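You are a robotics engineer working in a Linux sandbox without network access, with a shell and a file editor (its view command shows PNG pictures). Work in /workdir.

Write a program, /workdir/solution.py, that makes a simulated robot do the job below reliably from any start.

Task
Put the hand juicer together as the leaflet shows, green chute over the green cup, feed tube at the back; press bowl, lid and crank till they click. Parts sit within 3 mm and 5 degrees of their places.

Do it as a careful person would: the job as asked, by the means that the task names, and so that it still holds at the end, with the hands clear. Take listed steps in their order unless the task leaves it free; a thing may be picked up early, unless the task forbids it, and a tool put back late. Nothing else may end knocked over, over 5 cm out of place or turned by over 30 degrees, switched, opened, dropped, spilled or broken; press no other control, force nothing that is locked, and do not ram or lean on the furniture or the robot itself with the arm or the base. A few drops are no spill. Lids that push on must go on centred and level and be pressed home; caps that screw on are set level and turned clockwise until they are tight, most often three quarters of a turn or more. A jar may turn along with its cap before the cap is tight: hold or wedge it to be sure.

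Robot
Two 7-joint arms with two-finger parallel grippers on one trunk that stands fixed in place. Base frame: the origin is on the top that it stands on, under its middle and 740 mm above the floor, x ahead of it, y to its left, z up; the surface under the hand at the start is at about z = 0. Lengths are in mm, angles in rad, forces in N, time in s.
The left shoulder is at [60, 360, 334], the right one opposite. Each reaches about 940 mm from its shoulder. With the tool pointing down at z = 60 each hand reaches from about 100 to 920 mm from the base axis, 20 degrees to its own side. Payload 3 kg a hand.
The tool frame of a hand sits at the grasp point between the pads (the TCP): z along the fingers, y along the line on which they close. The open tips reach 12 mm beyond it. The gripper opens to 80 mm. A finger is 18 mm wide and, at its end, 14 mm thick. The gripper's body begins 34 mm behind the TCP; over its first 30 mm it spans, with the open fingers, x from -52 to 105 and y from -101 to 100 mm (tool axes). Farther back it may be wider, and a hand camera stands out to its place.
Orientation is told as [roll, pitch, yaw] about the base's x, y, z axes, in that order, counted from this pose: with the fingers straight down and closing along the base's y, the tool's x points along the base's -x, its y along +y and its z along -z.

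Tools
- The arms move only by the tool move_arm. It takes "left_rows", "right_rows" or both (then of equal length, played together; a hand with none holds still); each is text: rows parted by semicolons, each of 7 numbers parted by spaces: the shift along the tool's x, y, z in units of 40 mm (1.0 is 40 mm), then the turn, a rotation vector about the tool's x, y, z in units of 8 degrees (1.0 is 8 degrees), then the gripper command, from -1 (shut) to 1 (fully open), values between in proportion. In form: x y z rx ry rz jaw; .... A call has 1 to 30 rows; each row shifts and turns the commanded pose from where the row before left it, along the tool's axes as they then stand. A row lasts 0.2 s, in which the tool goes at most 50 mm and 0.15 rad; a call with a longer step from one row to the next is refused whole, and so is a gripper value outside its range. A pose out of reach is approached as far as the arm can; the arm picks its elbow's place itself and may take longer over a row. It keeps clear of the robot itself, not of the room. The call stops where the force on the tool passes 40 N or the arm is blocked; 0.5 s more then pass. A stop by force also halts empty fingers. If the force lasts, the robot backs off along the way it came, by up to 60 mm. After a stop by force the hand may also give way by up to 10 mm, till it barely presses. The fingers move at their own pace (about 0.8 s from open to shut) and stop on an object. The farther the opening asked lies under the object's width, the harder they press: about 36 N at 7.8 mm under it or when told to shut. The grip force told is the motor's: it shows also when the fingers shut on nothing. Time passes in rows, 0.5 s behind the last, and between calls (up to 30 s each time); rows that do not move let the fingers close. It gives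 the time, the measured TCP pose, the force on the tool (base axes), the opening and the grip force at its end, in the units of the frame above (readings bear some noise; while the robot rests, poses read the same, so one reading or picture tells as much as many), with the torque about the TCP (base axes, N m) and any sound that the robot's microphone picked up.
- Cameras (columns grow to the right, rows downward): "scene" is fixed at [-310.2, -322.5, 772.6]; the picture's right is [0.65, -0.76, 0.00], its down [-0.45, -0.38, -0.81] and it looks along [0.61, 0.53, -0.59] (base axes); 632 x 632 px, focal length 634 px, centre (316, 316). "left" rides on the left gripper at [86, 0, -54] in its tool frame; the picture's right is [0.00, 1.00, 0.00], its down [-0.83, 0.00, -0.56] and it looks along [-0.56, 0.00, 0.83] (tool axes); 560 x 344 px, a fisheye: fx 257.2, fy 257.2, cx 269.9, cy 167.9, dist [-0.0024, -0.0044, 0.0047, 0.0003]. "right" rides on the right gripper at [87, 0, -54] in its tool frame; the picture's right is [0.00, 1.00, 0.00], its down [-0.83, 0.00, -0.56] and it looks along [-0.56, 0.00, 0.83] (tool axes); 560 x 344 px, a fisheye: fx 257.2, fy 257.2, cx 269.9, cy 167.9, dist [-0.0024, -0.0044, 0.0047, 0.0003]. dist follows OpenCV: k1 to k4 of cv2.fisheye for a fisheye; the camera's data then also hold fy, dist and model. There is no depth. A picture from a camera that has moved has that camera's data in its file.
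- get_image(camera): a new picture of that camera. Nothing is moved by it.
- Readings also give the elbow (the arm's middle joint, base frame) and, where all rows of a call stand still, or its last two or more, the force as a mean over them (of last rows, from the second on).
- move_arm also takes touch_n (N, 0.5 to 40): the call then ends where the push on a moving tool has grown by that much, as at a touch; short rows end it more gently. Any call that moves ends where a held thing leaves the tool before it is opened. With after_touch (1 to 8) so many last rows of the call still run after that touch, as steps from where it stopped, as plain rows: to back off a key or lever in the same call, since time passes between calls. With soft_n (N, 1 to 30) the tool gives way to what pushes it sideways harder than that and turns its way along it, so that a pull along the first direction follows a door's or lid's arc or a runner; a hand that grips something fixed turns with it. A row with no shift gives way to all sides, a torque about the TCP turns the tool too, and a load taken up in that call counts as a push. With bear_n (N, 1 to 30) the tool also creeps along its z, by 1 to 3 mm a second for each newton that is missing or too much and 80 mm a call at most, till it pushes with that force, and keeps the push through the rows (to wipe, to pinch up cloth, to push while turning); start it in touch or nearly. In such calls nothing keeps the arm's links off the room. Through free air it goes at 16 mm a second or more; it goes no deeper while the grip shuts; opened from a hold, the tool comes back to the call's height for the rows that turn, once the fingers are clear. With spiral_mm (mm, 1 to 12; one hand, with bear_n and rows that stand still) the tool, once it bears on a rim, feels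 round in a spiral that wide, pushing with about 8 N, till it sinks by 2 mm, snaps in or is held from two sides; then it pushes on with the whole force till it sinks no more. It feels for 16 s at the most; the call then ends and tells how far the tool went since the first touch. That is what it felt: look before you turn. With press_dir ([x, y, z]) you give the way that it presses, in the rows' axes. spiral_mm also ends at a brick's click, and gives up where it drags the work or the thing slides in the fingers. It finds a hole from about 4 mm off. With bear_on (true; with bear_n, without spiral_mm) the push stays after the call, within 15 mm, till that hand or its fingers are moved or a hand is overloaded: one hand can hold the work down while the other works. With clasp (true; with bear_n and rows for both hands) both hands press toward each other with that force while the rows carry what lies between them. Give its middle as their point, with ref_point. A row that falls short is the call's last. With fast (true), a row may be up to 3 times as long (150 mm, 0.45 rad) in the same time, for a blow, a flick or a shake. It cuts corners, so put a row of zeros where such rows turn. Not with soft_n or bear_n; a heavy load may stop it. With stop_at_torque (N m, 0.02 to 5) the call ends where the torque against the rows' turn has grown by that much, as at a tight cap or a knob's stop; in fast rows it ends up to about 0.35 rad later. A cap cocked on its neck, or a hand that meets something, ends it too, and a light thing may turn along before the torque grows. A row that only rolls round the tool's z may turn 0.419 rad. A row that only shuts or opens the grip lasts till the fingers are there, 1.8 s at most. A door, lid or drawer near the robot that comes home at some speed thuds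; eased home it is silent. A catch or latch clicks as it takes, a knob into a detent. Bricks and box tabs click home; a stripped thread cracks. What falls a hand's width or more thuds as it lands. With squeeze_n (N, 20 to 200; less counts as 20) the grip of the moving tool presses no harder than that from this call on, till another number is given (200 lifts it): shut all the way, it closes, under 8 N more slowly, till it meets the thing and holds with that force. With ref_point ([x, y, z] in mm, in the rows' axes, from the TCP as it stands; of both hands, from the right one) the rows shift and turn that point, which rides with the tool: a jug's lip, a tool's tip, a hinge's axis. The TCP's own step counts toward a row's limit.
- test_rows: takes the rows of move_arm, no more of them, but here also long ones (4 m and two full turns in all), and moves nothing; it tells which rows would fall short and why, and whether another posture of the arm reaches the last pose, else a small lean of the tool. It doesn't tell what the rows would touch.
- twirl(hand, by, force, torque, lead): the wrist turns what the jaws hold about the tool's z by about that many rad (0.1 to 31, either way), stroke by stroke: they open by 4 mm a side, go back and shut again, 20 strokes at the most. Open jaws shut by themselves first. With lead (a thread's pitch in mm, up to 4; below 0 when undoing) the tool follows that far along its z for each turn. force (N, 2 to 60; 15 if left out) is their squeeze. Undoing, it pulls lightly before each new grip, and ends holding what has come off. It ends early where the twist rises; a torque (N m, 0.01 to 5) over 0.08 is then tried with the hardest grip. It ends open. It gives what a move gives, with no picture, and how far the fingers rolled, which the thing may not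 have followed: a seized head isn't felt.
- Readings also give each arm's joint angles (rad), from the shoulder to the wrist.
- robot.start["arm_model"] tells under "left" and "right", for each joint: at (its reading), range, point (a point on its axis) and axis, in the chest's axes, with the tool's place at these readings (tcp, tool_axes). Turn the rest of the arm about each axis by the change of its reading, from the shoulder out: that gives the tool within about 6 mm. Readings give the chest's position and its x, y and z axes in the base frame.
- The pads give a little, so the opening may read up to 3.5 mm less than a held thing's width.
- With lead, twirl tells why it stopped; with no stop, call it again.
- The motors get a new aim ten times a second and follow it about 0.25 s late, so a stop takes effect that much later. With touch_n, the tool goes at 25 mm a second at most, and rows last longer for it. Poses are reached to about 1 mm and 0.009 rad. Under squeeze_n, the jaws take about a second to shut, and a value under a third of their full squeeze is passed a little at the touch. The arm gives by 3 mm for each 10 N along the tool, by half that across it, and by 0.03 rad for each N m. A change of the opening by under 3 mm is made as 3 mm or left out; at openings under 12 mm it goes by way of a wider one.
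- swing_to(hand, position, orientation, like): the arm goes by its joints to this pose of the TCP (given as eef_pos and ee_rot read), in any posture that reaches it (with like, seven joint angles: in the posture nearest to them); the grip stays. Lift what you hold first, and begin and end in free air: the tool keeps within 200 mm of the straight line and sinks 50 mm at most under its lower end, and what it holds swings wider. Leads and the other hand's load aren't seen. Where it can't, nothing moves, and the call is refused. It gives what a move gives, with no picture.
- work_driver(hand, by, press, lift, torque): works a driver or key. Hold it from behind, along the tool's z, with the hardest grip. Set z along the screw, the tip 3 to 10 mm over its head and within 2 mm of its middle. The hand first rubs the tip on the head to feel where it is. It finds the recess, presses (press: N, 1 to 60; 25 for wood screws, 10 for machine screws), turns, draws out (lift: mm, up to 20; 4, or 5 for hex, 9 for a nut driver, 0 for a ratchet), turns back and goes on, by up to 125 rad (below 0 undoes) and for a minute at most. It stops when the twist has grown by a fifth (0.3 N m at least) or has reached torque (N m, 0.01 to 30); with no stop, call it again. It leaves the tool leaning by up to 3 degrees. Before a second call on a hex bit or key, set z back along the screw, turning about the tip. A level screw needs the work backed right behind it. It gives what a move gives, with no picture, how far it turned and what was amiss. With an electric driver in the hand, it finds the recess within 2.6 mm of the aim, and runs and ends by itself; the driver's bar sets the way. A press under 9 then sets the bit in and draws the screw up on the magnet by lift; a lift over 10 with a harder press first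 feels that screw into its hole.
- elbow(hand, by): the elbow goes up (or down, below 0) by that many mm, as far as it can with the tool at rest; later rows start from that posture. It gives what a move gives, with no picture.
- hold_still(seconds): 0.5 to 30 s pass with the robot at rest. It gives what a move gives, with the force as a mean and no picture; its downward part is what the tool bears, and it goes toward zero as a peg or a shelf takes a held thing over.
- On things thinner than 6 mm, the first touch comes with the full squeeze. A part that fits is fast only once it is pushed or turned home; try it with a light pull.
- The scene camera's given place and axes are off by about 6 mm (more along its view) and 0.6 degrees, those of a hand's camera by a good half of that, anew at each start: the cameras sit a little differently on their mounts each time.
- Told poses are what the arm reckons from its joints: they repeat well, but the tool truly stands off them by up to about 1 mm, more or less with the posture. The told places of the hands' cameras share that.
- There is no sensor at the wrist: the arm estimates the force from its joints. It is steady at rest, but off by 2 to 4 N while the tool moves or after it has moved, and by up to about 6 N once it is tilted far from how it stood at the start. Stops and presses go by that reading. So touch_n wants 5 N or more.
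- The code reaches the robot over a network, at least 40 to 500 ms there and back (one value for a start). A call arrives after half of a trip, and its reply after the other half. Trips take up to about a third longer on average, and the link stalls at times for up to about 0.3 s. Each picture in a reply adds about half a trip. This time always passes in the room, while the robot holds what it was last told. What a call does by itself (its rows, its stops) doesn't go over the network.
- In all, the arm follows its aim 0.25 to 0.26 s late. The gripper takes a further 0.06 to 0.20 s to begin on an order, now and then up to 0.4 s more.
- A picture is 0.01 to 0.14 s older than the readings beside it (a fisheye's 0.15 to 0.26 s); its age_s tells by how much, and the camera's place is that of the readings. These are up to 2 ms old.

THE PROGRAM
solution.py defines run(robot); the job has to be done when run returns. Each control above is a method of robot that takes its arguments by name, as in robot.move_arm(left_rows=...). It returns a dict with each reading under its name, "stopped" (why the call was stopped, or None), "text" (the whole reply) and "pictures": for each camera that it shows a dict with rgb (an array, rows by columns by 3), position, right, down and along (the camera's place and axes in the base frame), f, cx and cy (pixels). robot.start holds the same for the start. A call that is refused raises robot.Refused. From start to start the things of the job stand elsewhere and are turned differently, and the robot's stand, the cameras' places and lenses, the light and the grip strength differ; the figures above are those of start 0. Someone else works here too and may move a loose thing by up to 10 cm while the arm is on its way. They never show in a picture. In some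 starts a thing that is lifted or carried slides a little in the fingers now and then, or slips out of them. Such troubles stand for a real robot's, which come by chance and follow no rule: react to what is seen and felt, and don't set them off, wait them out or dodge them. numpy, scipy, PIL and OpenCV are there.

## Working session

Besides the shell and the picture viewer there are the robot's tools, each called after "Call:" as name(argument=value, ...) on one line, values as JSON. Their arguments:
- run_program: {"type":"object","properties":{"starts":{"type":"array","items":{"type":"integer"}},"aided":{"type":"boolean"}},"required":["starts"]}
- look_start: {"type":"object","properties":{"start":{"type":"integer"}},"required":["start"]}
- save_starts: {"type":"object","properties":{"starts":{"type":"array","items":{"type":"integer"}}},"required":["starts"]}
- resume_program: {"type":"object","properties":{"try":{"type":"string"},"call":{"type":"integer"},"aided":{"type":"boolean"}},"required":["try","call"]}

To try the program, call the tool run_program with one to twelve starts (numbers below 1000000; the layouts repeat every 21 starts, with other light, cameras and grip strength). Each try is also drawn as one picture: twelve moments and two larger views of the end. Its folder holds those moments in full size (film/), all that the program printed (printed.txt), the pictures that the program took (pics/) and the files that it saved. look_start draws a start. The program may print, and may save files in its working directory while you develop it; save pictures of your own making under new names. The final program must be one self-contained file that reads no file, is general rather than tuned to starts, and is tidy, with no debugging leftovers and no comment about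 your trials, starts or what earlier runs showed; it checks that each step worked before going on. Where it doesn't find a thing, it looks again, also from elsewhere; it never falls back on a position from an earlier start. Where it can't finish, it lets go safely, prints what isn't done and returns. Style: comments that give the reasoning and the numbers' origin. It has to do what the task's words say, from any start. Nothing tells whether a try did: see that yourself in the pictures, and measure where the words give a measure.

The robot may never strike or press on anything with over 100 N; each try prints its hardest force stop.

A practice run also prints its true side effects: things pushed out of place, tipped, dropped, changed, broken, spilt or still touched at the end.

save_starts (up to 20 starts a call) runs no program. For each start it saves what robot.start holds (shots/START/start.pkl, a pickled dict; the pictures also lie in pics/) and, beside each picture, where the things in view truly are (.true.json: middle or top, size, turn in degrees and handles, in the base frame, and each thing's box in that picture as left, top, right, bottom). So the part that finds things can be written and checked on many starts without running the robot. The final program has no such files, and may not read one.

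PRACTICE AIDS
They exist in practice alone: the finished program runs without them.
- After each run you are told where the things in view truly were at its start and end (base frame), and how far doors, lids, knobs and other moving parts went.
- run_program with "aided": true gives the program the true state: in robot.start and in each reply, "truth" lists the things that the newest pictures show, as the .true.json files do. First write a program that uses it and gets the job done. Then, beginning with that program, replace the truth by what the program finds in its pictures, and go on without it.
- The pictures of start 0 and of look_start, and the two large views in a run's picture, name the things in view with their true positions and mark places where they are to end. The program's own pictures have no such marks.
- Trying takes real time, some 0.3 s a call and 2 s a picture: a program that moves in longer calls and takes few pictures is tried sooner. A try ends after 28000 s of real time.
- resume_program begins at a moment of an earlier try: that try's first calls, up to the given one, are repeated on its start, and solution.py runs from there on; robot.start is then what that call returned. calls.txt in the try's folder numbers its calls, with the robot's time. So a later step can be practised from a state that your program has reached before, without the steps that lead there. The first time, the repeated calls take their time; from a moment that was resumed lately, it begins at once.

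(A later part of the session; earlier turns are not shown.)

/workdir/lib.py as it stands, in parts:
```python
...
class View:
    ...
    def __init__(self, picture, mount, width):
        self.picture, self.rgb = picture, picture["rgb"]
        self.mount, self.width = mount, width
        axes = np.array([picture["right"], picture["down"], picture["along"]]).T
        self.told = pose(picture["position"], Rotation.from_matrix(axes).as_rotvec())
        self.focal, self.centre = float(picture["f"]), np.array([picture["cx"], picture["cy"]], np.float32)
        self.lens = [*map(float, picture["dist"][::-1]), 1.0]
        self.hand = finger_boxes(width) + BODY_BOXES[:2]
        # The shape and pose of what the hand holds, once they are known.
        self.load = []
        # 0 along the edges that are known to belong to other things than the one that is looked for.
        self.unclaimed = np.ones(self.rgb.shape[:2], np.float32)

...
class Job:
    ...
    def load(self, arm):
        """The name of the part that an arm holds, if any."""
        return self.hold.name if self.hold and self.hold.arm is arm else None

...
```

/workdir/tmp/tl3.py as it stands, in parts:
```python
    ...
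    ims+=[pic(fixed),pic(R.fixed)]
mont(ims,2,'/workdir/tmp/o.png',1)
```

```bash
cd /workdir && sed -n 1,466p src/i_job.py
```

```text
# ---------------------------------------------------------------------------------------------
# The job

# Where each arm waits, and from where it looks over the bench: bearing, radius, height and pitch.
# The right arm has a wall at its side, so it waits straight ahead.
PARKING = {"left": (1.9, 450, 460), "right": (-0.1, 400, 460)}
LOOKOUTS = {"left": [(0.85, 400, 320, 0.7), (0.15, 450, 320, 0.5), (-0.45, 450, 320, 0.6), (-1.0, 400, 320, 0.7)],
            "right": [(0.3, 380, 320, 0.95), (0.3, 460, 320, 0.5), (0.7, 620, 320, 0.45), (1.15, 620, 320, 0.6),
                      (0.95, 400, 320, 0.7)]}
BENCH = lattice(spread(-20, 660, 4), spread(-330, 770, 4), [0])
# Things that can't be mistaken come first, since the place of each one is barred to the rest.
SEARCH_ORDER = ["stand", "lid", "bowl", "cage", "strainer", "auger", "green cup", "pusher", "ring", "washer",
                "crank", "clear cup", "sieve"]
# True sightings have a merit of 0.2 and more from the lookouts, and of 0.3 and more from half as far.
LEAST_MERIT, SURE_MERIT = 0.15, 0.27
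# From close by a shape that is truly there scores 0.5 and more, but a clear or dark one in poor light as
# little as 0.35. Clutter gives up to 0.35, and another kit's ring of much the same size up to 0.43.
POOR_SCORE, SURE_SCORE, RING_SCORE = 0.3, 0.42, 0.46
# Someone else may move a thing by up to 100 mm, and one that falls may roll twice as far.
MOVED, ROLLED = 130.0, 260.0
# A carry that costs more than this is cramped or strained enough to be worth a regrasp.
AWKWARD = 6.0
# The force reading is off by up to 4 N on the move.
TOUCH = 6.0
# Where a part that doesn't go in is tried next. The tightest fit, the crank's, catches from 1.5 mm off.
FEELING = np.vstack([np.zeros((2, 3)), 2.2 * heading(np.arange(6) * np.pi / 3),
                     3.8 * heading((np.arange(6) + 0.5) * np.pi / 3)])
# These drop into place by themselves once they are threaded past a shoulder, 14 mm above the ring's seat
# and 24 mm above the washer's. So they may be let go this far above it.
THREADED = {"ring": 12.5, "washer": 18.0}
# The heights at which the feet of the cups and the sieve pass under the bowl's outlets.
DUCKING = {"clear cup": 16.0, "green cup": 16.0, "sieve": 68.0}
# A thing may end 50 mm and 30 degrees out of place. The stand is shifted by this much at the most, since
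# it also creeps by up to 5 mm and 4 degrees as the parts go on.
STRAY_MM, STRAY_RAD = 40.0, 0.35
# So many moves, failed or not, are spent on one part before the job is given up.
PATIENCE = 16


class Setback(Exception):
    """A step went wrong, and has to be planned anew."""


def two(looks):
    return [next(looks), next(looks)]


class Job:
    def __init__(self, robot):
        readings = dict(robot.start)
        self.arms = [Arm(robot, side, readings) for side in HANDS]
        self.room = Room([arm.kinematics.shoulder * (1, 1, 0) for arm in self.arms])
        self.things = self.room.things
        # The poses, in the stand's frame, of the parts that are on it.
        self.seated = {}
        # Things that aren't where they were last seen, and things that were after all.
        self.lost, self.trusted = set(), set()
        # A part's name, a place at which a close look didn't bear it out, and how much credit is left to that.
        self.refuted = []
        # Parts that may lie in any way: the crank, and what has fallen or been knocked.
        self.tumbled = {"crank"}
        # Whether the way has been cleared, and whether the cups are due for a check.
        self.cleared = self.shaken = False
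        # By how much the stand has been shifted, in its own frame.
        self.strayed = np.eye(4)
        # The arm at work, the hold in which it has a part, and that part's pose in the hand.
        self.busy = self.hold = self.held = None
        self.headroom = 12.0

    # -- Getting about ----------------------------------------------------------------------------

    def load(self, arm):
        """The name of the part that an arm holds, if any."""
        return self.hold.name if self.hold and self.hold.arm is arm else None

    def route(self, arm, goal):
        """Poses that lead up and round to above a goal."""
        carried, load = finger_points(arm.opening), self.load(arm)
        if load:
            carried = np.vstack([carried, apply(self.held, self.room.clouds[load][::4])])
        # Things may have been moved, so the hand stays above all loose parts, and widely above the juicer.
        tops = np.maximum(self.room.widened(self.room.heights(without=load))[-1], TALLEST_PART) + self.headroom
        if "stand" in self.things:
            around = length(self.room.places - self.things["stand"][:3, 3]) < MOVED
            tops[around] = np.maximum(tops[around], tops[self.room.cells(self.things["stand"][:3, 3])])

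        def rise(start, end):
            angles = arm.kinematics.between(start, end)
            points = [apply(arm.kinematics.chain(angles)[0], carried), arm.kinematics.hull(angles)]
            return self.room.depth(tops, np.hstack(points)).max()

        ends = [shifted(end, rise(end, end) * UP) for end in (arm.aim, goal)]
        way, hand = arm.kinematics.stages(*ends, 24), np.vstack([carried, BODY])
        # The robot doesn't know what the hand holds, and would brush the other arm's foot with it.
        if self.room.gaps(apply(arm.kinematics.stages(*ends, 2), hand)).min() < 25:
            way, pushes = arm.kinematics.stages(*ends, 7), lattice(spread(0, 300, 15), [0], [0])
            for stage in way[1:-1]:
                stage[:3, 3] += pushes[np.argmax(self.room.gaps(apply(stage, hand) + pushes[:, None]).min(1) > 30)]
        # The swing's bulge would carry the hand toward the leaflets and the wall.
        way[:, 0, 3] = np.minimum(way[:, 0, 3], max(*way[[0, -1], 0, 3], 440))
        rises = np.pad([rise(start, end) for start, end in zip(way, way[1:])], 1)
        return shifted(way, np.maximum(rises[:-1], rises[1:])[:, None] * UP)

    def climb(self, arm, goal):
        """Goes up to where the route to a goal begins, and returns that route."""
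        way = self.route(arm, goal)
        if not (arm.move(way[0]) or arm.readings["stopped"]):
            # The mast or a shoulder is overhead, so the rest of the way up slants away from the robot.
            for slant in (shifted(way[0], (push, 0, 0)) for push in (40, 80, 140)):
                if arm.reaches([slant, shifted(slant, 40 * UP)]) and arm.move(slant):
                    arm.move((way := self.route(arm, goal))[0])
                    break
        return way

    def approach(self, arm, goal):
        """Goes up and round to above a goal. Returns whether it got there."""
        for index, stage in enumerate(self.climb(arm, goal)):
            if index:
                arm.swing(stage)
            if arm.readings["stopped"] or length((arm.tool - stage)[:3, 3]) > 20:
                return False
        return True

    def travel(self, arm, goal):
        """Goes to a goal or, with a part in the hand, to above it."""
        if (name := self.load(arm)) and (detour := self.room.detour(name, frame := arm.aim @ self.held)).any():
            lifted = shifted(arm.aim, max(DUCKING[name] - frame[2, 3], 0) * UP)
            arm.move(lifted, shifted(lifted, detour), step=8)
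        if self.approach(arm, goal) and (self.load(arm) or arm.move(goal)):
            return
        trouble = arm.readings["stopped"] or ""
        if "left the tool" in trouble:
            raise Setback(f"the {self.load(arm)} has slipped out")
        # Whatever stopped the arm isn't on the map, so later ways lead higher.
        self.headroom += 30 * bool(trouble)
        arm.snags.append(goal)
        raise Setback(f"the {arm.side} arm didn't get to {np.round(goal[:3, 3])}")

    def park(self, arm):
        if length((arm.tool - (station := arm.station(*PARKING[arm.side])))[:3, 3]) > 20:
            self.travel(arm, station)

    def use(self, arm):
        """Parks the other arm, so that this one has the bench to itself."""
        self.park(self.arms[1 - self.arms.index(arm)])
        self.busy = arm

    # -- Finding the parts ------------------------------------------------------------------------

    def survey(self):
        """Pairs of views of the whole bench."""
        views = []
        for arm in self.arms:
            self.use(arm)
            arm.opening = FULLY_OPEN
            own = []
            for lookout in LOOKOUTS[arm.side]:
                # The pair is 56 mm apart, which gives depths to about 6 mm.
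                self.travel(arm, arm.station(*lookout) @ pose((0, -28, 0)))
                own.append(arm.look())
                arm.move(arm.aim @ pose((0, 56, 0)))
                own.append(arm.look())
            arm.mount.calibrate(own)
            views += own
        return views

    def looks(self, name, points):
        """Views of some points on or round a thing, each from another side. The first are those in which
        the other things hide the least."""
        middle = points.mean(0)
        # Nearer than this, the hand would be among the things, or the points wouldn't fit in the picture.
        nearest = 190 + 1.1 * length(points - middle).max()
        stations = lattice(nearest * np.array([1, 1.3, 1.6]), spread(0, 2 * np.pi, 0.53)[1:], (-0.3, 0, 0.4, 0.8))
        tools = np.array([tool_at(middle, yaw, pitch) @ pose(-CAMERA - far * GAZE) for far, yaw, pitch in stations])
        lines = np.reshape(np.broadcast_arrays(points, apply(tools, [CAMERA])), (2, -1, 3))
        hidden = np.zeros(lines.shape[1], bool)
        for shape, frame in self.others(name):
            hidden |= shape.hides(*apply(inverse(frame), lines))
        maps, sights = self.room.widened(self.room.heights()), tools[:, :3, :3] @ GAZE
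        costs = np.array([effort(self.room, maps, arm, tools, FULLY_OPEN) for arm in self.arms])
        costs += 8 * hidden.reshape(len(tools), -1).mean(1) + stations[:, 0] / 80
        for _ in range(20):
            ways = [length(rotvec(inverse(arm.aim) @ tools)) / 3 + (arm is not self.busy) for arm in self.arms]
            side, index = np.unravel_index((costs + ways).argmin(), costs.shape)
            if costs[side, index] == np.inf:
                break
            self.use(arm := self.arms[side])
            arm.opening = FULLY_OPEN
            costs[side] += kinship(tools, tools[index])
            costs[side, index] = np.inf
            if arm.reaches(self.route(arm, tools[index])) and self.approach(arm, tools[index]):
                costs[:, sights @ sights[index] > np.cos(0.35)] = np.inf
                yield arm.look()
        while True:
            yield self.busy.look()

    def looks_at(self, name):
        return self.looks(name, apply(self.things[name], SHAPES[name].sparse[0]))

    def look_round(self, name, place):
        """Two views of the table round a place."""
        return two(self.looks(name, place * (1, 1, 0) + lattice(spread(-100, 100, 50), spread(-100, 100, 50), [20])))

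    def step_aside(self, arm, tool, maps, by):
        """Takes the hand to one side of a pose, for a look from there. Returns whether it got there."""
        sides = tool @ np.array([pose((0, side, 0)) for side in (-by, by)])
        costs = effort(self.room, maps, arm, sides, arm.opening)
        return costs.min() < np.inf and self.approach(arm, sides[costs.argmin()])

    def middle(self, name):
        return apply(self.things[name], SHAPES[name].middle)

    def near(self, name, radius):
        return BENCH[length(BENCH[:, :2] - self.middle(name)[:2]) < radius]

    def others(self, *names):
        return [(SHAPES[other], frame) for other, frame in self.things.items() if other not in {*names, *self.lost}]

    def unclaimed(self, name, views):
        """The views in which to look for a part. One that may lie in any way fits the other parts' edges too well."""
        return [view.without(self.others(name)) for view in views] if name in self.tumbled else views

    def find(self, name, views, places, least=LEAST_MERIT):
        """Looks for a thing at the places, and notes where it is. Returns whether it was found."""
        if name == "stand" and name in self.things:
            return self.locate_juicer(views, places)
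        shape, tumbled, cells = SHAPES[name], name in self.tumbled, self.room.cells(places)
        taken = self.room.footprint(self.things.keys() - {name, *self.lost}, 6)[cells]
        groups = [places[~taken]]
        if tumbled and name in self.things:
            # It may have come to lie against something or on top of it. Such places teem with false
            # matches, which mustn't crowd out those on the open table.
            tops, flat = self.room.heights(without=name)[cells], self.room.fixed[cells] <= BOARD
            taken |= tops > 0
            on_top = (places + tops[:, None] * UP)[(tops > 0) & flat]
            groups = [places[~taken], np.vstack([places[taken & flat], on_top]), places[~flat & (tops < TALLEST_PART)]]
        views = self.unclaimed(name, views)
        some = views[::2] if len(views) > 8 else views
        frames = [frame for group, count in zip(groups, (6, 4, 2))
                  for frame in candidates(some, name, group, tumbled, self.room.homeliness, count)]
        if name in self.things:
            frames += [self.things[name], refined(some, name, self.things[name][None], tumbled)]
        fits = [sighting(nearest, name, frame, others=self.others(name), tumbled=tumbled)
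                for frame in frames if (nearest := showing(views, shape, frame, 6))]
        for fit in fits if name in self.things else ():
            # The leaflet's drawings fit well, but the part would stick in the leaflet. This only counts
            # against a pose, since a part that was missed at first is on the map itself.
            fit.merit *= max(1 - 2 * self.room.buried(name, fit.frame), 0.45)
            fit.merit *= np.prod([trust for other, place, trust in self.refuted
                                  if other == name and length(place - fit.frame[:3, 3]) < 25])
        fits = [fit for fit in fits if fit.merit > least]
        if fits:
            self.things[name] = max(fits, key=lambda fit: fit.merit * self.room.homeliness(fit.frame[:3, 3])).frame
        return bool(fits)

    def locate_juicer(self, views, places, hiding=()):
        """Fits the stand with all that is on it: where it was, since it slides a little whenever a part is
        guided onto it, and failing that at the places. Returns whether it was found."""
        juicer = joined([(SHAPES[name], frame) for name, frame in self.with_stand(np.eye(4)).items()])
        yaw = yaw_of(self.things["stand"])

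        def fit_near(frame, doubt):
            # The stand looks much the same turned half round, but it won't have been turned so far.
            level = yawed(yaw + wrap(2 * (yaw_of(frame) - yaw)) / 2, frame[:3, 3] * (1, 1, 0))
            # Its height and tilt are left a little free, to take up the camera's errors.
            return Fit(views, juicer, level, [doubt, doubt, 0.7, 0.003, 0.003, doubt / 130], others=hiding)

        def is_sure(fit):
            # A chance match is less likely just where the stand was.
            unmoved = length((fit.frame - self.things["stand"])[:3, 3]) < 4
            return fit.score > SURE_SCORE - 0.06 * unmoved and fit.shown > 0.12

        fit = fit_near(self.things["stand"], 2)
        if fit.score < SURE_SCORE + 0.08:
            fits = [fit, *(fit_near(frame, 6) for frame in [self.things["stand"], *candidates(views, "stand", places)])]
            fit = max(fits, key=lambda fit: (is_sure(fit), fit.score * min(fit.shown / 0.4, 1)))
        # A glimpse shows that it is still there, but is a poorer measure than the earlier pictures.
        if fit.score > SURE_SCORE and fit.shown > 0.3:
            self.things.update(self.with_stand(fit.frame))
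        return is_sure(fit)

    def check_stand(self, views):
        if not self.locate_juicer(views, self.near("stand", MOVED)):
            self.lost.add("stand")
            raise Setback("the stand isn't where it was")

    def begin(self):
        for arm in self.arms:
            # The hands start close to the back wall, where they have no room to turn.
            x, _, z = arm.aim[:3, 3]
            arm.move(shifted(arm.aim, (min(500 - x, 0), 0, 380 - z)))
        heights = self.room.stereo(views := self.survey())
        for name in SEARCH_ORDER:
            self.find(name, views, BENCH) or self.comb(name)
            if name == "stand":
                self.things[name] = right_way_round(views, self.things[name])
                self.room.learn_ground(views)
        self.room.learn_heights(heights)

    def comb(self, name):
        """Looks for a thing all over the bench, from other places than the lookouts."""
        self.refuted.clear()
        for point in lattice((400, 200), (100, 350, -150, 600), [0]):
            if self.find(name, self.look_round(name, point), BENCH[length(BENCH - point) < 300]):
                return
        raise Setback(f"the {name} can't be found")

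    def has_dropped_in(self, name):
        """Whether a part that was lost above its seat has landed in it."""
        if name not in self.undone()[:1] or length((self.middle(name) - self.seat(name)[:3, 3])[:2]) > 50:
            return False
        return self.sits(name, two(self.looks(name, apply(self.seat(name), SHAPES[name].sparse[0]))))

    def hunt(self, name):
        """Finds a thing again: from close by if that does, else from farther off."""
        last = self.middle(name)
        views = self.look_round(name, last)
        if not self.find(name, views, self.near(name, ROLLED if name in self.tumbled else 1.3 * MOVED), SURE_MERIT):
            if name != "stand":
                self.tumbled.add(name)
            self.find(name, views + self.survey(), BENCH) or self.comb(name)
        (self.trusted.add if length(self.middle(name) - last) < 6 else self.trusted.discard)(name)

    def recover(self):
        for name in sorted(self.lost, key=SEARCH_ORDER.index):
            if not self.has_dropped_in(name):
                self.hunt(name)
            self.lost.remove(name)

    def confirm(self, name, views, doubt):
        """Makes sure that a thing lies where it is thought to, and refines that pose."""
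        expected, tumbled, scores = self.middle(name), name in self.tumbled, []
        # What a wider search has led back to is the best there is, however poorly it shows.
        least = POOR_SCORE if name in self.trusted else RING_SCORE if name == "ring" else SURE_SCORE
        for doubt in (doubt, 2):
            fit = sighting(self.unclaimed(name, views), name, self.things[name], doubt, self.others(name),
                           tumbled, self.room.is_alone(name))
            scores.append(min(fit.score, fit.last_score + 0.04, fit.merit / 0.43))
            if scores[-1] > least:
                self.things[name] = fit.frame
                return
            # It may have been moved between two pictures.
            views = views[-1:]
            if not self.find(name, views, self.near(name, MOVED)):
                break
            # From here it may show too poorly to tell, so it gets a look from straight above first.
            if length(self.middle(name) - expected) > 25:
                self.trusted.discard(name)
                raise Setback(f"the {name} has moved")
        self.refuted.append((name, self.things[name][:3, 3], min(max(scores) / 0.5, 1) ** 2))
        self.lost.add(name)
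        raise Setback(f"the {name} isn't where it was")

    def mind_neighbours(self, name, view):
        """Makes sure that the things round about are still there: else one may be in the hand's way."""
        for other in SEARCH_ORDER[1:]:
            if other in {name, *self.seated, *self.trusted} or length(self.middle(other) - view.tool[:3, 3]) > 280:
                continue
            if view.shows(apply(self.things[other], SHAPES[other].points[::8]), self.others(other)).mean() > 0.9:
                if sighting([view], other, self.things[other], 3, self.others(other)).merit < LEAST_MERIT:
                    self.lost.add(other)
                    raise Setback(f"the {other} isn't where it was")

    # -- Planning ---------------------------------------------------------------------------------

    def seat(self, name, things=None):
        """Where a part comes to rest on the juicer. things stands in for the room's, here and below."""
        return (things or self.things)["stand"] @ pose(SEATS[name] + PROUD.get(name, 0) * UP)

    def by_then(self, name, things=None):
        """Where the things will be when a part's turn has come."""
        earlier = {other: self.seat(other, things) for other in itertools.takewhile(name.__ne__, SEATS)}
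        return (things or self.things) | earlier

    def spot(self, name, frame, **options):
        return Spot(self.room, self.arms, name, frame, **options)

    def seat_spot(self, name, things=None):
        seat, things = self.seat(name, things), self.by_then(name, things)
        spot = self.spot(name, seat, leaving=True, grips=GRIPS[name], things=things)
        spot.is_seat = True
        return spot

    def within_reach(self, hold, slack):
        """Asks the robot whether an arm can get to a hold, and to the places slack mm round it."""
        self.use(hold.arm)
        round_about = [shifted(hold.tool, slack * heading(bearing)) for bearing in spread(0, 2 * np.pi, 1.6)[1:]]
        return hold.arm.reaches([*self.route(hold.arm, shifted(hold.tool, HIGH_LOOK * UP)), hold.tool, *round_about])

    def plan(self, start, goal):
        """The best carry that the robot agrees it can reach, or None."""
        doubted = set()
        for _ in range(60):
            carry = Carry(start, goal, self.busy)
            if carry.cost == np.inf:
                break
            for hold in (carry.last, carry.first):
                # A close look will shift the hold by a few mm, so one that is only just within reach is put off.
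                key = hold.spot, hold.arm, hold.grip, hold.pick
                if not (hold.spot.is_held or key in doubted or self.within_reach(hold, 6)):
                    doubted.add(key)
                    hold.put_off(1.5 if self.within_reach(hold, 0) else np.inf)
                    break
            else:
                return carry
        return None

    def set_aside(self, name, limit=np.inf):
        """Moves a part into the open, to where it can be taken in a way that suits its seat, if both
        carries together cost less than limit. Returns whether it did."""
        start, seat = self.spot(name, self.things[name]), self.seat_spot(name)
        choices = []
        for place in self.room.open_places(name, 4) if start.cost + seat.cost < limit else ():
            for frame in restings(name, place):
                onward = Carry(self.spot(name, frame, things=self.by_then(name)), seat).cost
                if onward < limit:
                    stop = self.spot(name, frame, leaving=True)
                    choices.append((Carry(start, stop).cost + onward, stop))
            if any(cost < AWKWARD + 1 for cost, _ in choices):
                break
        for cost, stop in sorted(choices, key=lambda choice: choice[0])[:4]:
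            if cost < limit and (carry := self.plan(start, stop)):
                self.carry_out(carry)
                self.confirm(name, [carry.last.arm.look()], 4)
                return True
        return False

    def with_stand(self, stand):
        """The poses of the juicer's pieces, with the stand at a given pose."""
        return {"stand": stand} | {name: stand @ frame for name, frame in self.seated.items()}

    def hardship(self, names, stand):
        """How hard the juicer alone, with its stand at a given pose, makes it to get at parts and at their
        seats. A seat counts double, as a part can be taken in more ways than it can be put."""
        juicer = self.with_stand(stand)
        return sum(min(self.spot(name, self.things[name], things=juicer).cost + 2 * self.seat_spot(name, juicer).cost,
                       4 * AWKWARD) for name in names)

    def make_room(self, name):
        """Shifts the stand, if that helps a part along and its spindle is still free to lift it by.
        Returns whether it did."""
        if "bowl" in self.seated:
            return False
        stand = self.things["stand"]
        home, rest = stand @ inverse(self.strayed), self.things.keys() - self.with_stand(stand).keys()
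        tops = self.room.widened(self.room.heights(things={other: self.things[other] for other in rest}))[1]
        goals = [yawed(yaw_of(home) + turn, home[:3, 3] * (1, 1, 0) + STRAY_MM * heading(bearing))
                 for turn in np.linspace(-STRAY_RAD, STRAY_RAD, 5) for bearing in spread(0, 2 * np.pi, 0.8)[1:]]
        goals = [goal for goal in goals if self.room.depth(tops, apply(goal, self.room.clouds["stand"])) < 1]
        # What helps this part mustn't block the others.
        goals = sorted(goals, key=lambda goal: self.hardship([name], goal))[:6]
        goal = min([stand, *goals], key=lambda goal: self.hardship(self.undone(), goal) + 2 * (goal is not stand))
        stop = self.spot("stand", goal, leaving=True, things=self.things | self.with_stand(goal))
        if goal is stand or not (carry := self.plan(self.spot("stand", stand), stop)):
            return False
        self.take(carry.first)
        arm = carry.first.arm
        arm.move(shifted(arm.aim, 12 * UP), step=3)
        self.in_hand()
        arm.move(shifted(tool := goal @ inverse(self.held), 12 * UP), step=3)
        arm.move(shifted(tool, -3 * UP), step=2, touch_n=TOUCH)
        self.let_go()
        self.strayed = inverse(home) @ goal
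        self.things.update(self.with_stand(self.things["stand"]))
        self.cleared = False
        self.check_stand([arm.look()])
```

```bash
cd /workdir && cp solution.py tmp/final_056.py && rm -rf tmp/src_056 && cp -r src tmp/src_056 && md5sum solution.py && ls runs | sed 's/.*start//' | sort -n | uniq | tail -5 | tr '\n' ' '; ls shots | sort -n | tail -3
```

```text
5ba0ea91f0639039e0786c34a2eb1a10  solution.py
243 244 245 246 247 20
21
22
```

Call:
run_program(starts=[300,301,302,303,304,305])

```text
start 300: the program ran to its end; ended at 953 s after 671 calls; force stops 0; side effects: none; picture: runs/056_start300/film.png
truly, at the start (base frame, mm): juicer stand middle [287.0, 402.0, 58.0], turned -18.0 degrees; clear juice cup middle [355.0, 206.0, 26.0], turned 64.0 degrees; green pulp cup middle [390.0, 104.0, 26.0], turned -78.0 degrees; pip sieve middle [92.0, 144.0, 9.0], turned -38.0 degrees; orange sealing ring middle [493.0, 413.0, 20.0], turned -92.0 degrees; green wiper cage middle [184.0, 605.0, 26.0], turned -56.0 degrees; steel strainer middle [284.0, 551.0, 31.0], turned 177.0 degrees; brown auger middle [203.0, 225.0, 48.0], turned 59.0 degrees; white thrust washer middle [490.0, 338.0, 20.0], turned -92.0 degrees; green pusher middle [522.0, 89.0, 16.0], turned 94.0 degrees; juicing bowl middle [491.0, 654.0, 23.0], turned -179.0 degrees; juicer lid middle [349.0, 690.0, 26.0], turned -96.0 degrees; crank middle [486.0, 227.0, 39.0], turned -92.0 degrees; large white ring middle [458.0, 22.0, 20.0], turned -90.0 degrees; large white ring middle [458.0, -42.0, 20.0], turned -90.0 degrees; small white ring middle [393.0, 22.0, 20.0], turned -90.0 degrees
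truly, at the end (base frame, mm): juicer stand middle [329.0, 399.0, 58.0], turned -38.0 degrees; clear juice cup middle [261.0, 452.0, 38.0], turned 166.0 degrees; green pulp cup middle [396.0, 348.0, 38.0], turned -24.0 degrees; pip sieve middle [262.0, 452.0, 63.0], turned 43.0 degrees; green wiper cage middle [329.0, 401.0, 116.0], turned -98.0 degrees; steel strainer middle [330.0, 400.0, 121.0], turned 138.0 degrees; brown auger middle [329.0, 399.0, 146.0], turned 79.0 degrees; green pusher middle [346.0, 420.0, 176.0], turned 86.0 degrees; juicing bowl middle [330.0, 398.0, 109.0], turned -38.0 degrees; juicer lid middle [329.0, 399.0, 152.0], turned -38.0 degrees; crank middle [361.0, 374.0, 204.0], turned -39.0 degrees; swivel spout middle [473.0, -289.0, 45.0], turned 180.0 degrees; valve shroud middle [428.0, -445.0, 23.0], turned -90.0 degrees; leaflet middle [642.0, -250.0, 133.0], turned -90.0 degrees
Trying again, as the clear cup has slipped out.
Trying again, as the clear cup lies otherwise than it seemed.

start 301: the program ran to its end; ended at 803 s after 613 calls; force stops 0; side effects: none; picture: runs/056_start301/film.png
truly, at the start (base frame, mm): juicer stand middle [358.0, 97.0, 58.0], turned -91.0 degrees; clear juice cup middle [302.0, -148.0, 26.0], turned -80.0 degrees; green pulp cup middle [448.0, -205.0, 26.0], turned -91.0 degrees; pip sieve middle [94.0, -70.0, 9.0], turned -28.0 degrees; orange sealing ring middle [476.0, 125.0, 20.0], turned -88.0 degrees; green wiper cage middle [204.0, 321.0, 26.0], turned -44.0 degrees; steel strainer middle [150.0, 175.0, 31.0], turned -26.0 degrees; brown auger middle [222.0, -51.0, 48.0], turned 9.0 degrees; white thrust washer middle [479.0, 50.0, 20.0], turned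 -88.0 degrees; green pusher middle [557.0, -243.0, 16.0], turned 160.0 degrees; juicing bowl middle [478.0, 298.0, 23.0], turned -90.0 degrees; juicer lid middle [370.0, 308.0, 26.0], turned -90.0 degrees; crank middle [239.0, 122.0, 9.0], turned 88.0 degrees; leaflet middle [641.0, 63.0, 133.0], turned -92.0 degrees; black cartridge middle [441.0, 510.0, 44.0], turned -90.0 degrees; large white ring middle [458.0, -278.0, 20.0], turned -90.0 degrees
truly, at the end (base frame, mm): juicer stand middle [358.0, 97.0, 58.0], turned -91.0 degrees; clear juice cup middle [360.0, 183.0, 38.0], turned -66.0 degrees; green pulp cup middle [356.0, 11.0, 38.0], turned -79.0 degrees; pip sieve middle [360.0, 183.0, 63.0], turned -74.0 degrees; green wiper cage middle [357.0, 97.0, 116.0], turned 36.0 degrees; steel strainer middle [358.0, 97.0, 121.0], turned 62.0 degrees; brown auger middle [358.0, 97.0, 146.0], turned -48.0 degrees; green pusher middle [385.0, 97.0, 176.0], turned 83.0 degrees; juicing bowl middle [358.0, 95.0, 109.0], turned -91.0 degrees; juicer lid middle [358.0, 97.0, 152.0], turned -91.0 degrees; crank middle [355.0, 56.0, 204.0], turned -93.0 degrees; leaflet middle [642.0, -550.0, 133.0], turned -90.0 degrees; large white ring middle [458.0, -342.0, 20.0], turned -90.0 degrees; small white ring middle [393.0, -342.0, 20.0], turned -90.0 degrees
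Trying again, as the green cup has moved.

start 302: the program ran to its end; ended at 665 s after 503 calls; force stops 0; side effects: none; picture: runs/056_start302/film.png
truly, at the start (base frame, mm): juicer stand middle [363.0, 118.0, 58.0], turned -95.0 degrees; clear juice cup middle [347.0, -70.0, 26.0], turned 19.0 degrees; green pulp cup middle [393.0, -150.0, 26.0], turned -93.0 degrees; pip sieve middle [217.0, -123.0, 9.0], turned 35.0 degrees; orange sealing ring middle [478.0, 115.0, 20.0], turned -90.0 degrees; green wiper cage middle [306.0, 355.0, 26.0], turned -81.0 degrees; steel strainer middle [149.0, 49.0, 31.0], turned -88.0 degrees; brown auger middle [232.0, -43.0, 48.0], turned -76.0 degrees; white thrust washer middle [478.0, 40.0, 20.0], turned -90.0 degrees; green pusher middle [572.0, -256.0, 16.0], turned 10.0 degrees; juicing bowl middle [574.0, 368.0, 23.0], turned -91.0 degrees; juicer lid middle [185.0, 212.0, 26.0], turned -149.0 degrees; crank middle [478.0, -71.0, 39.0], turned -90.0 degrees; large white ring middle [458.0, -278.0, 20.0], turned -90.0 degrees; leaflet middle [643.0, 53.0, 133.0], turned -91.0 degrees; large white ring middle [458.0, -342.0, 20.0], turned -90.0 degrees
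truly, at the end (base frame, mm): juicer stand middle [363.0, 118.0, 58.0], turned -95.0 degrees; clear juice cup middle [370.0, 203.0, 38.0], turned 149.0 degrees; green pulp cup middle [355.0, 32.0, 38.0], turned -125.0 degrees; pip sieve middle [370.0, 203.0, 63.0], turned 90.0 degrees; orange sealing ring middle [363.0, 117.0, 84.0], turned -34.0 degrees; green wiper cage middle [363.0, 118.0, 116.0], turned -116.0 degrees; steel strainer middle [363.0, 117.0, 121.0], turned -62.0 degrees; brown auger middle [363.0, 117.0, 146.0], turned -126.0 degrees; white thrust washer middle [362.0, 117.0, 150.0], turned -21.0 degrees; green pusher middle [390.0, 116.0, 176.0], turned 126.0 degrees; juicing bowl middle [363.0, 116.0, 109.0], turned -95.0 degrees; juicer lid middle [363.0, 118.0, 152.0], turned -94.0 degrees; crank middle [359.0, 77.0, 204.0], turned -95.0 degrees; leaflet middle [642.0, -550.0, 133.0], turned -90.0 degrees; large white ring middle [458.0, -342.0, 20.0], turned -90.0 degrees; small white ring middle [393.0, -342.0, 20.0], turned -90.0 degrees

start 303: the program ran to its end; ended at 818 s after 642 calls; force stops 1, the hardest at 40 N; side effects: none; picture: runs/056_start303/film.png
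truly, at the start (base frame, mm): juicer stand middle [319.0, 65.0, 58.0], turned -89.0 degrees; clear juice cup middle [292.0, -132.0, 26.0], turned -78.0 degrees; green pulp cup middle [416.0, -202.0, 26.0], turned -97.0 degrees; pip sieve middle [142.0, -251.0, 9.0], turned 92.0 degrees; orange sealing ring middle [481.0, 121.0, 20.0], turned -90.0 degrees; green wiper cage middle [117.0, 205.0, 26.0], turned -81.0 degrees; steel strainer middle [365.0, 370.0, 31.0], turned 20.0 degrees; brown auger middle [123.0, -49.0, 48.0], turned -67.0 degrees; white thrust washer middle [481.0, 46.0, 20.0], turned -90.0 degrees; green pusher middle [532.0, -219.0, 16.0], turned 177.0 degrees; juicing bowl middle [343.0, 255.0, 23.0], turned 175.0 degrees; juicer lid middle [146.0, 85.0, 26.0], turned -2.0 degrees; crank middle [465.0, 11.0, 18.0], turned -4.0 degrees; leaflet middle [643.0, 62.0, 133.0], turned -88.0 degrees; blue draining board middle [481.0, 6.0, 14.0], turned -90.0 degrees; large white ring middle [458.0, -278.0, 20.0], turned -90.0 degrees
truly, at the end (base frame, mm): juicer stand middle [319.0, 65.0, 58.0], turned -89.0 degrees; clear juice cup middle [317.0, 150.0, 38.0], turned -77.0 degrees; green pulp cup middle [321.0, -20.0, 38.0], turned -65.0 degrees; pip sieve middle [317.0, 149.0, 63.0], turned 102.0 degrees; green wiper cage middle [320.0, 64.0, 116.0], turned -124.0 degrees; steel strainer middle [320.0, 65.0, 121.0], turned 35.0 degrees; brown auger middle [319.0, 64.0, 146.0], turned -21.0 degrees; green pusher middle [347.0, 65.0, 176.0], turned -91.0 degrees; juicing bowl middle [319.0, 63.0, 109.0], turned -89.0 degrees; juicer lid middle [319.0, 65.0, 152.0], turned -89.0 degrees; crank middle [319.0, 23.0, 204.0], turned -90.0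 degrees; leaflet middle [642.0, -550.0, 133.0], turned -90.0 degrees; large white ring middle [458.0, -342.0, 20.0], turned -90.0 degrees; small white ring middle [393.0, -342.0, 20.0], turned -90.0 degrees
Trying again, as the sieve isn't where it was.

start 304: the program ran to its end; ended at 1323 s after 826 calls; force stops 0; side effects: none; picture: runs/056_start304/film.png
truly, at the start (base frame, mm): juicer stand middle [331.0, 315.0, 58.0], turned -100.0 degrees; clear juice cup middle [372.0, 123.0, 26.0], turned -93.0 degrees; green pulp cup middle [354.0, 0.0, 26.0], turned 165.0 degrees; pip sieve middle [197.0, 33.0, 9.0], turned -20.0 degrees; orange sealing ring middle [458.0, 327.0, 20.0], turned -88.0 degrees; green wiper cage middle [118.0, 476.0, 26.0], turned -78.0 degrees; steel strainer middle [137.0, 206.0, 31.0], turned -169.0 degrees; brown auger middle [258.0, 110.0, 48.0], turned -16.0 degrees; white thrust washer middle [461.0, 253.0, 20.0], turned -88.0 degrees; green pusher middle [592.0, -29.0, 16.0], turned 72.0 degrees; juicing bowl middle [477.0, 514.0, 23.0], turned -85.0 degrees; juicer lid middle [346.0, 540.0, 26.0], turned 4.0 degrees; crank middle [464.0, 141.0, 39.0], turned -88.0 degrees; leaflet middle [642.0, -350.0, 133.0], turned -90.0 degrees; swivel spout middle [473.0, -389.0, 45.0], turned 180.0 degrees; grey spout rest middle [473.0, -380.0, 23.0], turned -90.0 degrees
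truly, at the end (base frame, mm): juicer stand middle [331.0, 315.0, 58.0], turned -100.0 degrees; clear juice cup middle [346.0, 401.0, 38.0], turned 63.0 degrees; green pulp cup middle [317.0, 231.0, 38.0], turned -173.0 degrees; pip sieve middle [346.0, 401.0, 63.0], turned 173.0 degrees; green wiper cage middle [331.0, 315.0, 116.0], turned 84.0 degrees; steel strainer middle [330.0, 315.0, 121.0], turned 101.0 degrees; brown auger middle [330.0, 314.0, 146.0], turned 33.0 degrees; green pusher middle [358.0, 310.0, 176.0], turned -163.0 degrees; juicing bowl middle [330.0, 313.0, 109.0], turned -99.0 degrees; juicer lid middle [331.0, 315.0, 152.0], turned -100.0 degrees; crank middle [322.0, 274.0, 204.0], turned -101.0 degrees; swivel spout middle [473.0, -389.0, 45.0], turned 180.0 degrees; leaflet middle [642.0, -350.0, 133.0], turned -90.0 degrees
Trying again, as the ring doesn't seem to sit in its place.
Trying again, as the cage has slipped out.
Trying again, as the cage has slipped out.

start 305: the program ran to its end; ended at 910 s after 590 calls; force stops 0; side effects: none; picture: runs/056_start305/film.png
truly, at the start (base frame, mm): juicer stand middle [355.0, 69.0, 58.0], turned -89.0 degrees; clear juice cup middle [347.0, -117.0, 26.0], turned 133.0 degrees; green pulp cup middle [330.0, -201.0, 26.0], turned 84.0 degrees; pip sieve middle [182.0, -161.0, 9.0], turned -79.0 degrees; orange sealing ring middle [483.0, 143.0, 20.0], turned -89.0 degrees; green wiper cage middle [106.0, 95.0, 26.0], turned 11.0 degrees; steel strainer middle [194.0, -18.0, 31.0], turned 119.0 degrees; brown auger middle [232.0, -92.0, 48.0], turned 179.0 degrees; white thrust washer middle [484.0, 68.0, 20.0], turned -89.0 degrees; green pusher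 middle [464.0, -188.0, 16.0], turned -104.0 degrees; juicing bowl middle [473.0, 304.0, 23.0], turned -98.0 degrees; juicer lid middle [337.0, 314.0, 26.0], turned -147.0 degrees; crank middle [229.0, 95.0, 9.0], turned 102.0 degrees; leaflet middle [651.0, 137.0, 133.0], turned -90.0 degrees; large white ring middle [458.0, -278.0, 20.0], turned -90.0 degrees; small white ring middle [393.0, -278.0, 20.0], turned -90.0 degrees
truly, at the end (base frame, mm): juicer stand middle [355.0, 69.0, 58.0], turned -89.0 degrees; clear juice cup middle [353.0, 154.0, 38.0], turned 164.0 degrees; green pulp cup middle [357.0, -16.0, 38.0], turned -19.0 degrees; pip sieve middle [352.0, 155.0, 63.0], turned -63.0 degrees; orange sealing ring middle [355.0, 69.0, 84.0], turned -52.0 degrees; green wiper cage middle [356.0, 69.0, 116.0], turned 84.0 degrees; steel strainer middle [355.0, 69.0, 121.0], turned 120.0 degrees; brown auger middle [355.0, 69.0, 146.0], turned 105.0 degrees; green pusher middle [382.0, 70.0, 176.0], turned -175.0 degrees; juicing bowl middle [355.0, 67.0, 109.0], turned -88.0 degrees; juicer lid middle [355.0, 69.0, 152.0], turned -89.0 degrees; crank middle [355.0, 28.0, 204.0], turned -89.0 degrees; leaflet middle [642.0, -550.0, 133.0], turned -90.0 degrees; large white ring middle [458.0, -342.0, 20.0], turned -90.0 degrees; small white ring middle [393.0, -342.0, 20.0], turned -90.0 degrees; blue valve middle [325.0, -342.0, 41.0], turned -90.0 degrees
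Trying again, as the green cup has moved.
Trying again, as the grip on the ring failed.
```

```bash
cd /workdir && ls runs/056_start303 runs/056_start303/film | head -40; grep -v -E "s (move_arm|get_image|test_rows|swing_to)$" runs/056_start303/calls.txt | head; cat runs/056_start303/printed.txt
```

```text
runs/056_start303:
calls.txt
film
film.png
pics
printed.txt
solution.py

runs/056_start303/film:
00_0s.png
01_24s.png
02_46s.png
03_108s.png
04_163s.png
05_203s.png
06_253s.png
07_313s.png
08_385s.png
09_552s.png
10_681s.png
11_818s.png
Trying again, as the sieve isn't where it was.
```

View /workdir/runs/056_start303/film.png

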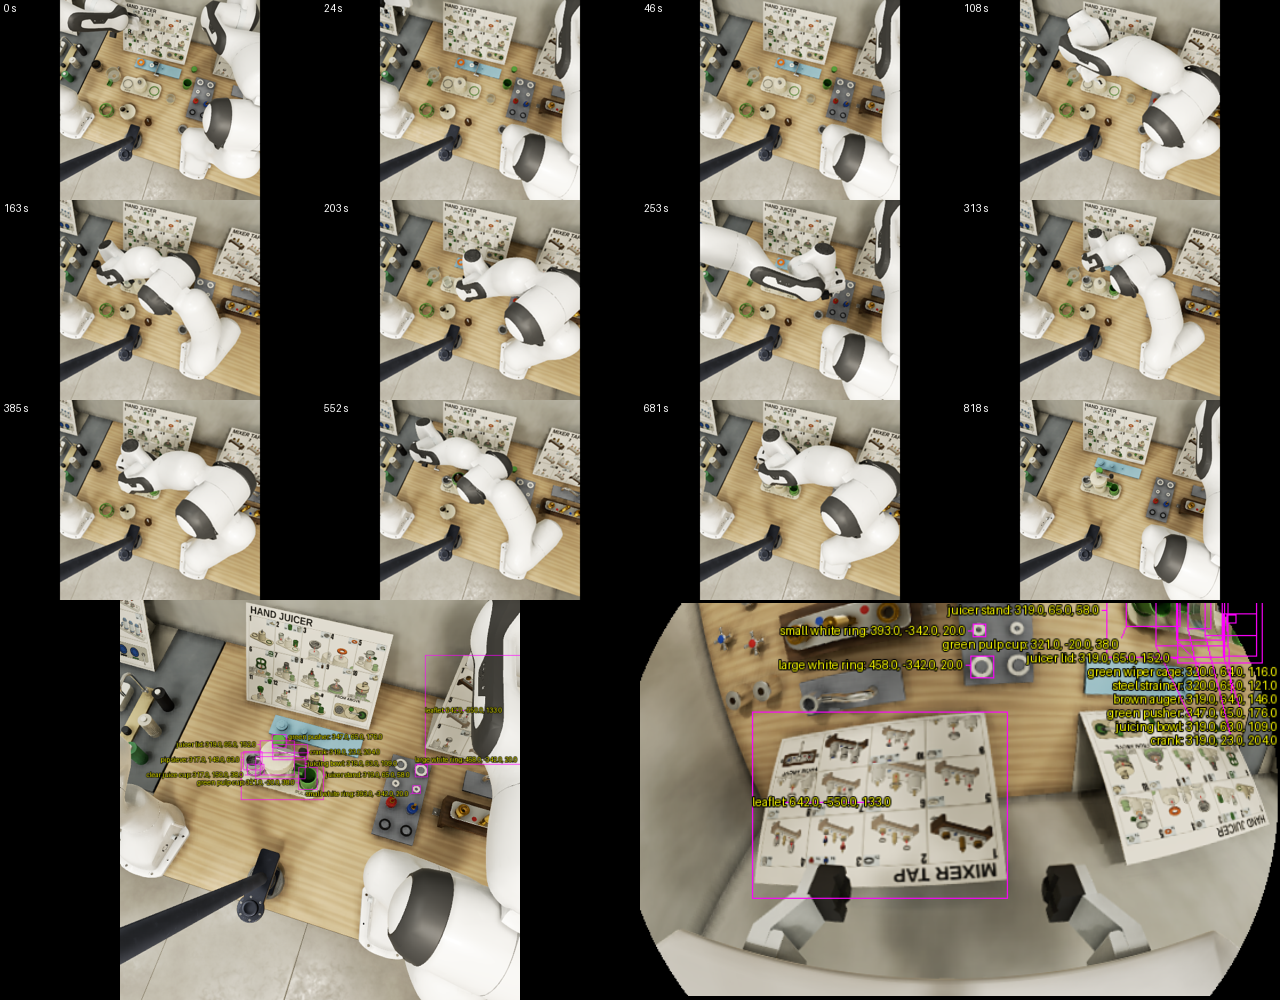

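```bash
cd /workdir && ls runs/056_start303/pics | head -4; cat "runs/056_start303/pics/$(ls runs/056_start303/pics | grep json | sed -n 30p)"; cat > tmp/hid.py <<'E'
"""hid.py run:start:x:y ... : crops of the ring and the washer on the juicer"""
import sys,glob,json,cv2,numpy as np
def proj(c,P):
    d=(P-np.array(c['position']))@np.array([c['right'],c['down'],c['along']]).T
    r=np.hypot(d[:,0],d[:,1]); t=np.arctan2(r,d[:,2]); return np.c_[c['cx']+c['f']*t*d[:,0]/r,c['cy']+c['f']*t*d[:,1]/r],np.linalg.norm(d,axis=1).mean()
cols=[]
for a in sys.argv[1:]:
    r,s,x,y=a.split(':'); best=[(-9,None),(-9,None)]; an=np.arange(24)/24*2*np.pi
    for f in sorted(glob.glob('/workdir/runs/%03d_start%s/pics/*.json'%(int(r),s))):
        if 'scene' in f: continue
        c=json.load(open(f)); c=c.get('camera',c) if 'position' not in c else c; im=cv2.imread(f[:-5]+'.png')
        def ring(rad,z):
            p,d=proj(c,np.c_[float(x)+rad*np.cos(an),float(y)+rad*np.sin(an),an*0+z])
            if p.min()<25 or p[:,0].max()>535 or p[:,1].max()>319 or d>330: return None
            return im[p[:,1].round().astype(int),p[:,0].round().astype(int)].astype(float)+5,p.mean(0),d
        o,w,b=ring(18,86),ring(10.5,152),ring(22,149)
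        sc=[np.median(np.log(o[0][:,2]/o[0][:,0])) if o else -9, np.median(np.log(w[0][:,0]))-np.median(np.log(b[0][:,0])) if w and b else -9]
        for k,q in enumerate((o,w)):
            if sc[k]>best[k][0]:
                h=257*60/q[2]; best[k]=(sc[k],cv2.putText(cv2.resize(cv2.getRectSubPix(im,(int(2*h),int(2*h)),tuple(q[1])),(200,200),interpolation=cv2.INTER_CUBIC),s+' '+f.split('/')[-1][:-5],(2,14),0,0.5,(0,255,255),1))
    cols.append(np.vstack([b[1] if b[1] is not None else np.zeros((200,200,3),np.uint8) for b in best]))
cv2.imwrite('/workdir/tmp/o.png',np.hstack(cols))
E
python3 tmp/hid.py 56:300:329:399 56:301:358:97 56:302:363:118 56:303:319:65 56:304:331:315 56:305:355:69
```

```text
000_left.json
000_left.png
000_right.json
000_right.png
{"position": [366.4, -96.2, 123.0], "right": [-0.8552, -0.5183, -0.0078], "down": [-0.4306, 0.7019, 0.5673], "along": [-0.2886, 0.4885, -0.8234], "f": 257.2, "cx": 269.9, "cy": 167.9, "fy": 257.2, "dist": [-0.0024, -0.0044, 0.0047, 0.0003], "model": "fisheye", "age_s": 0.197}
```

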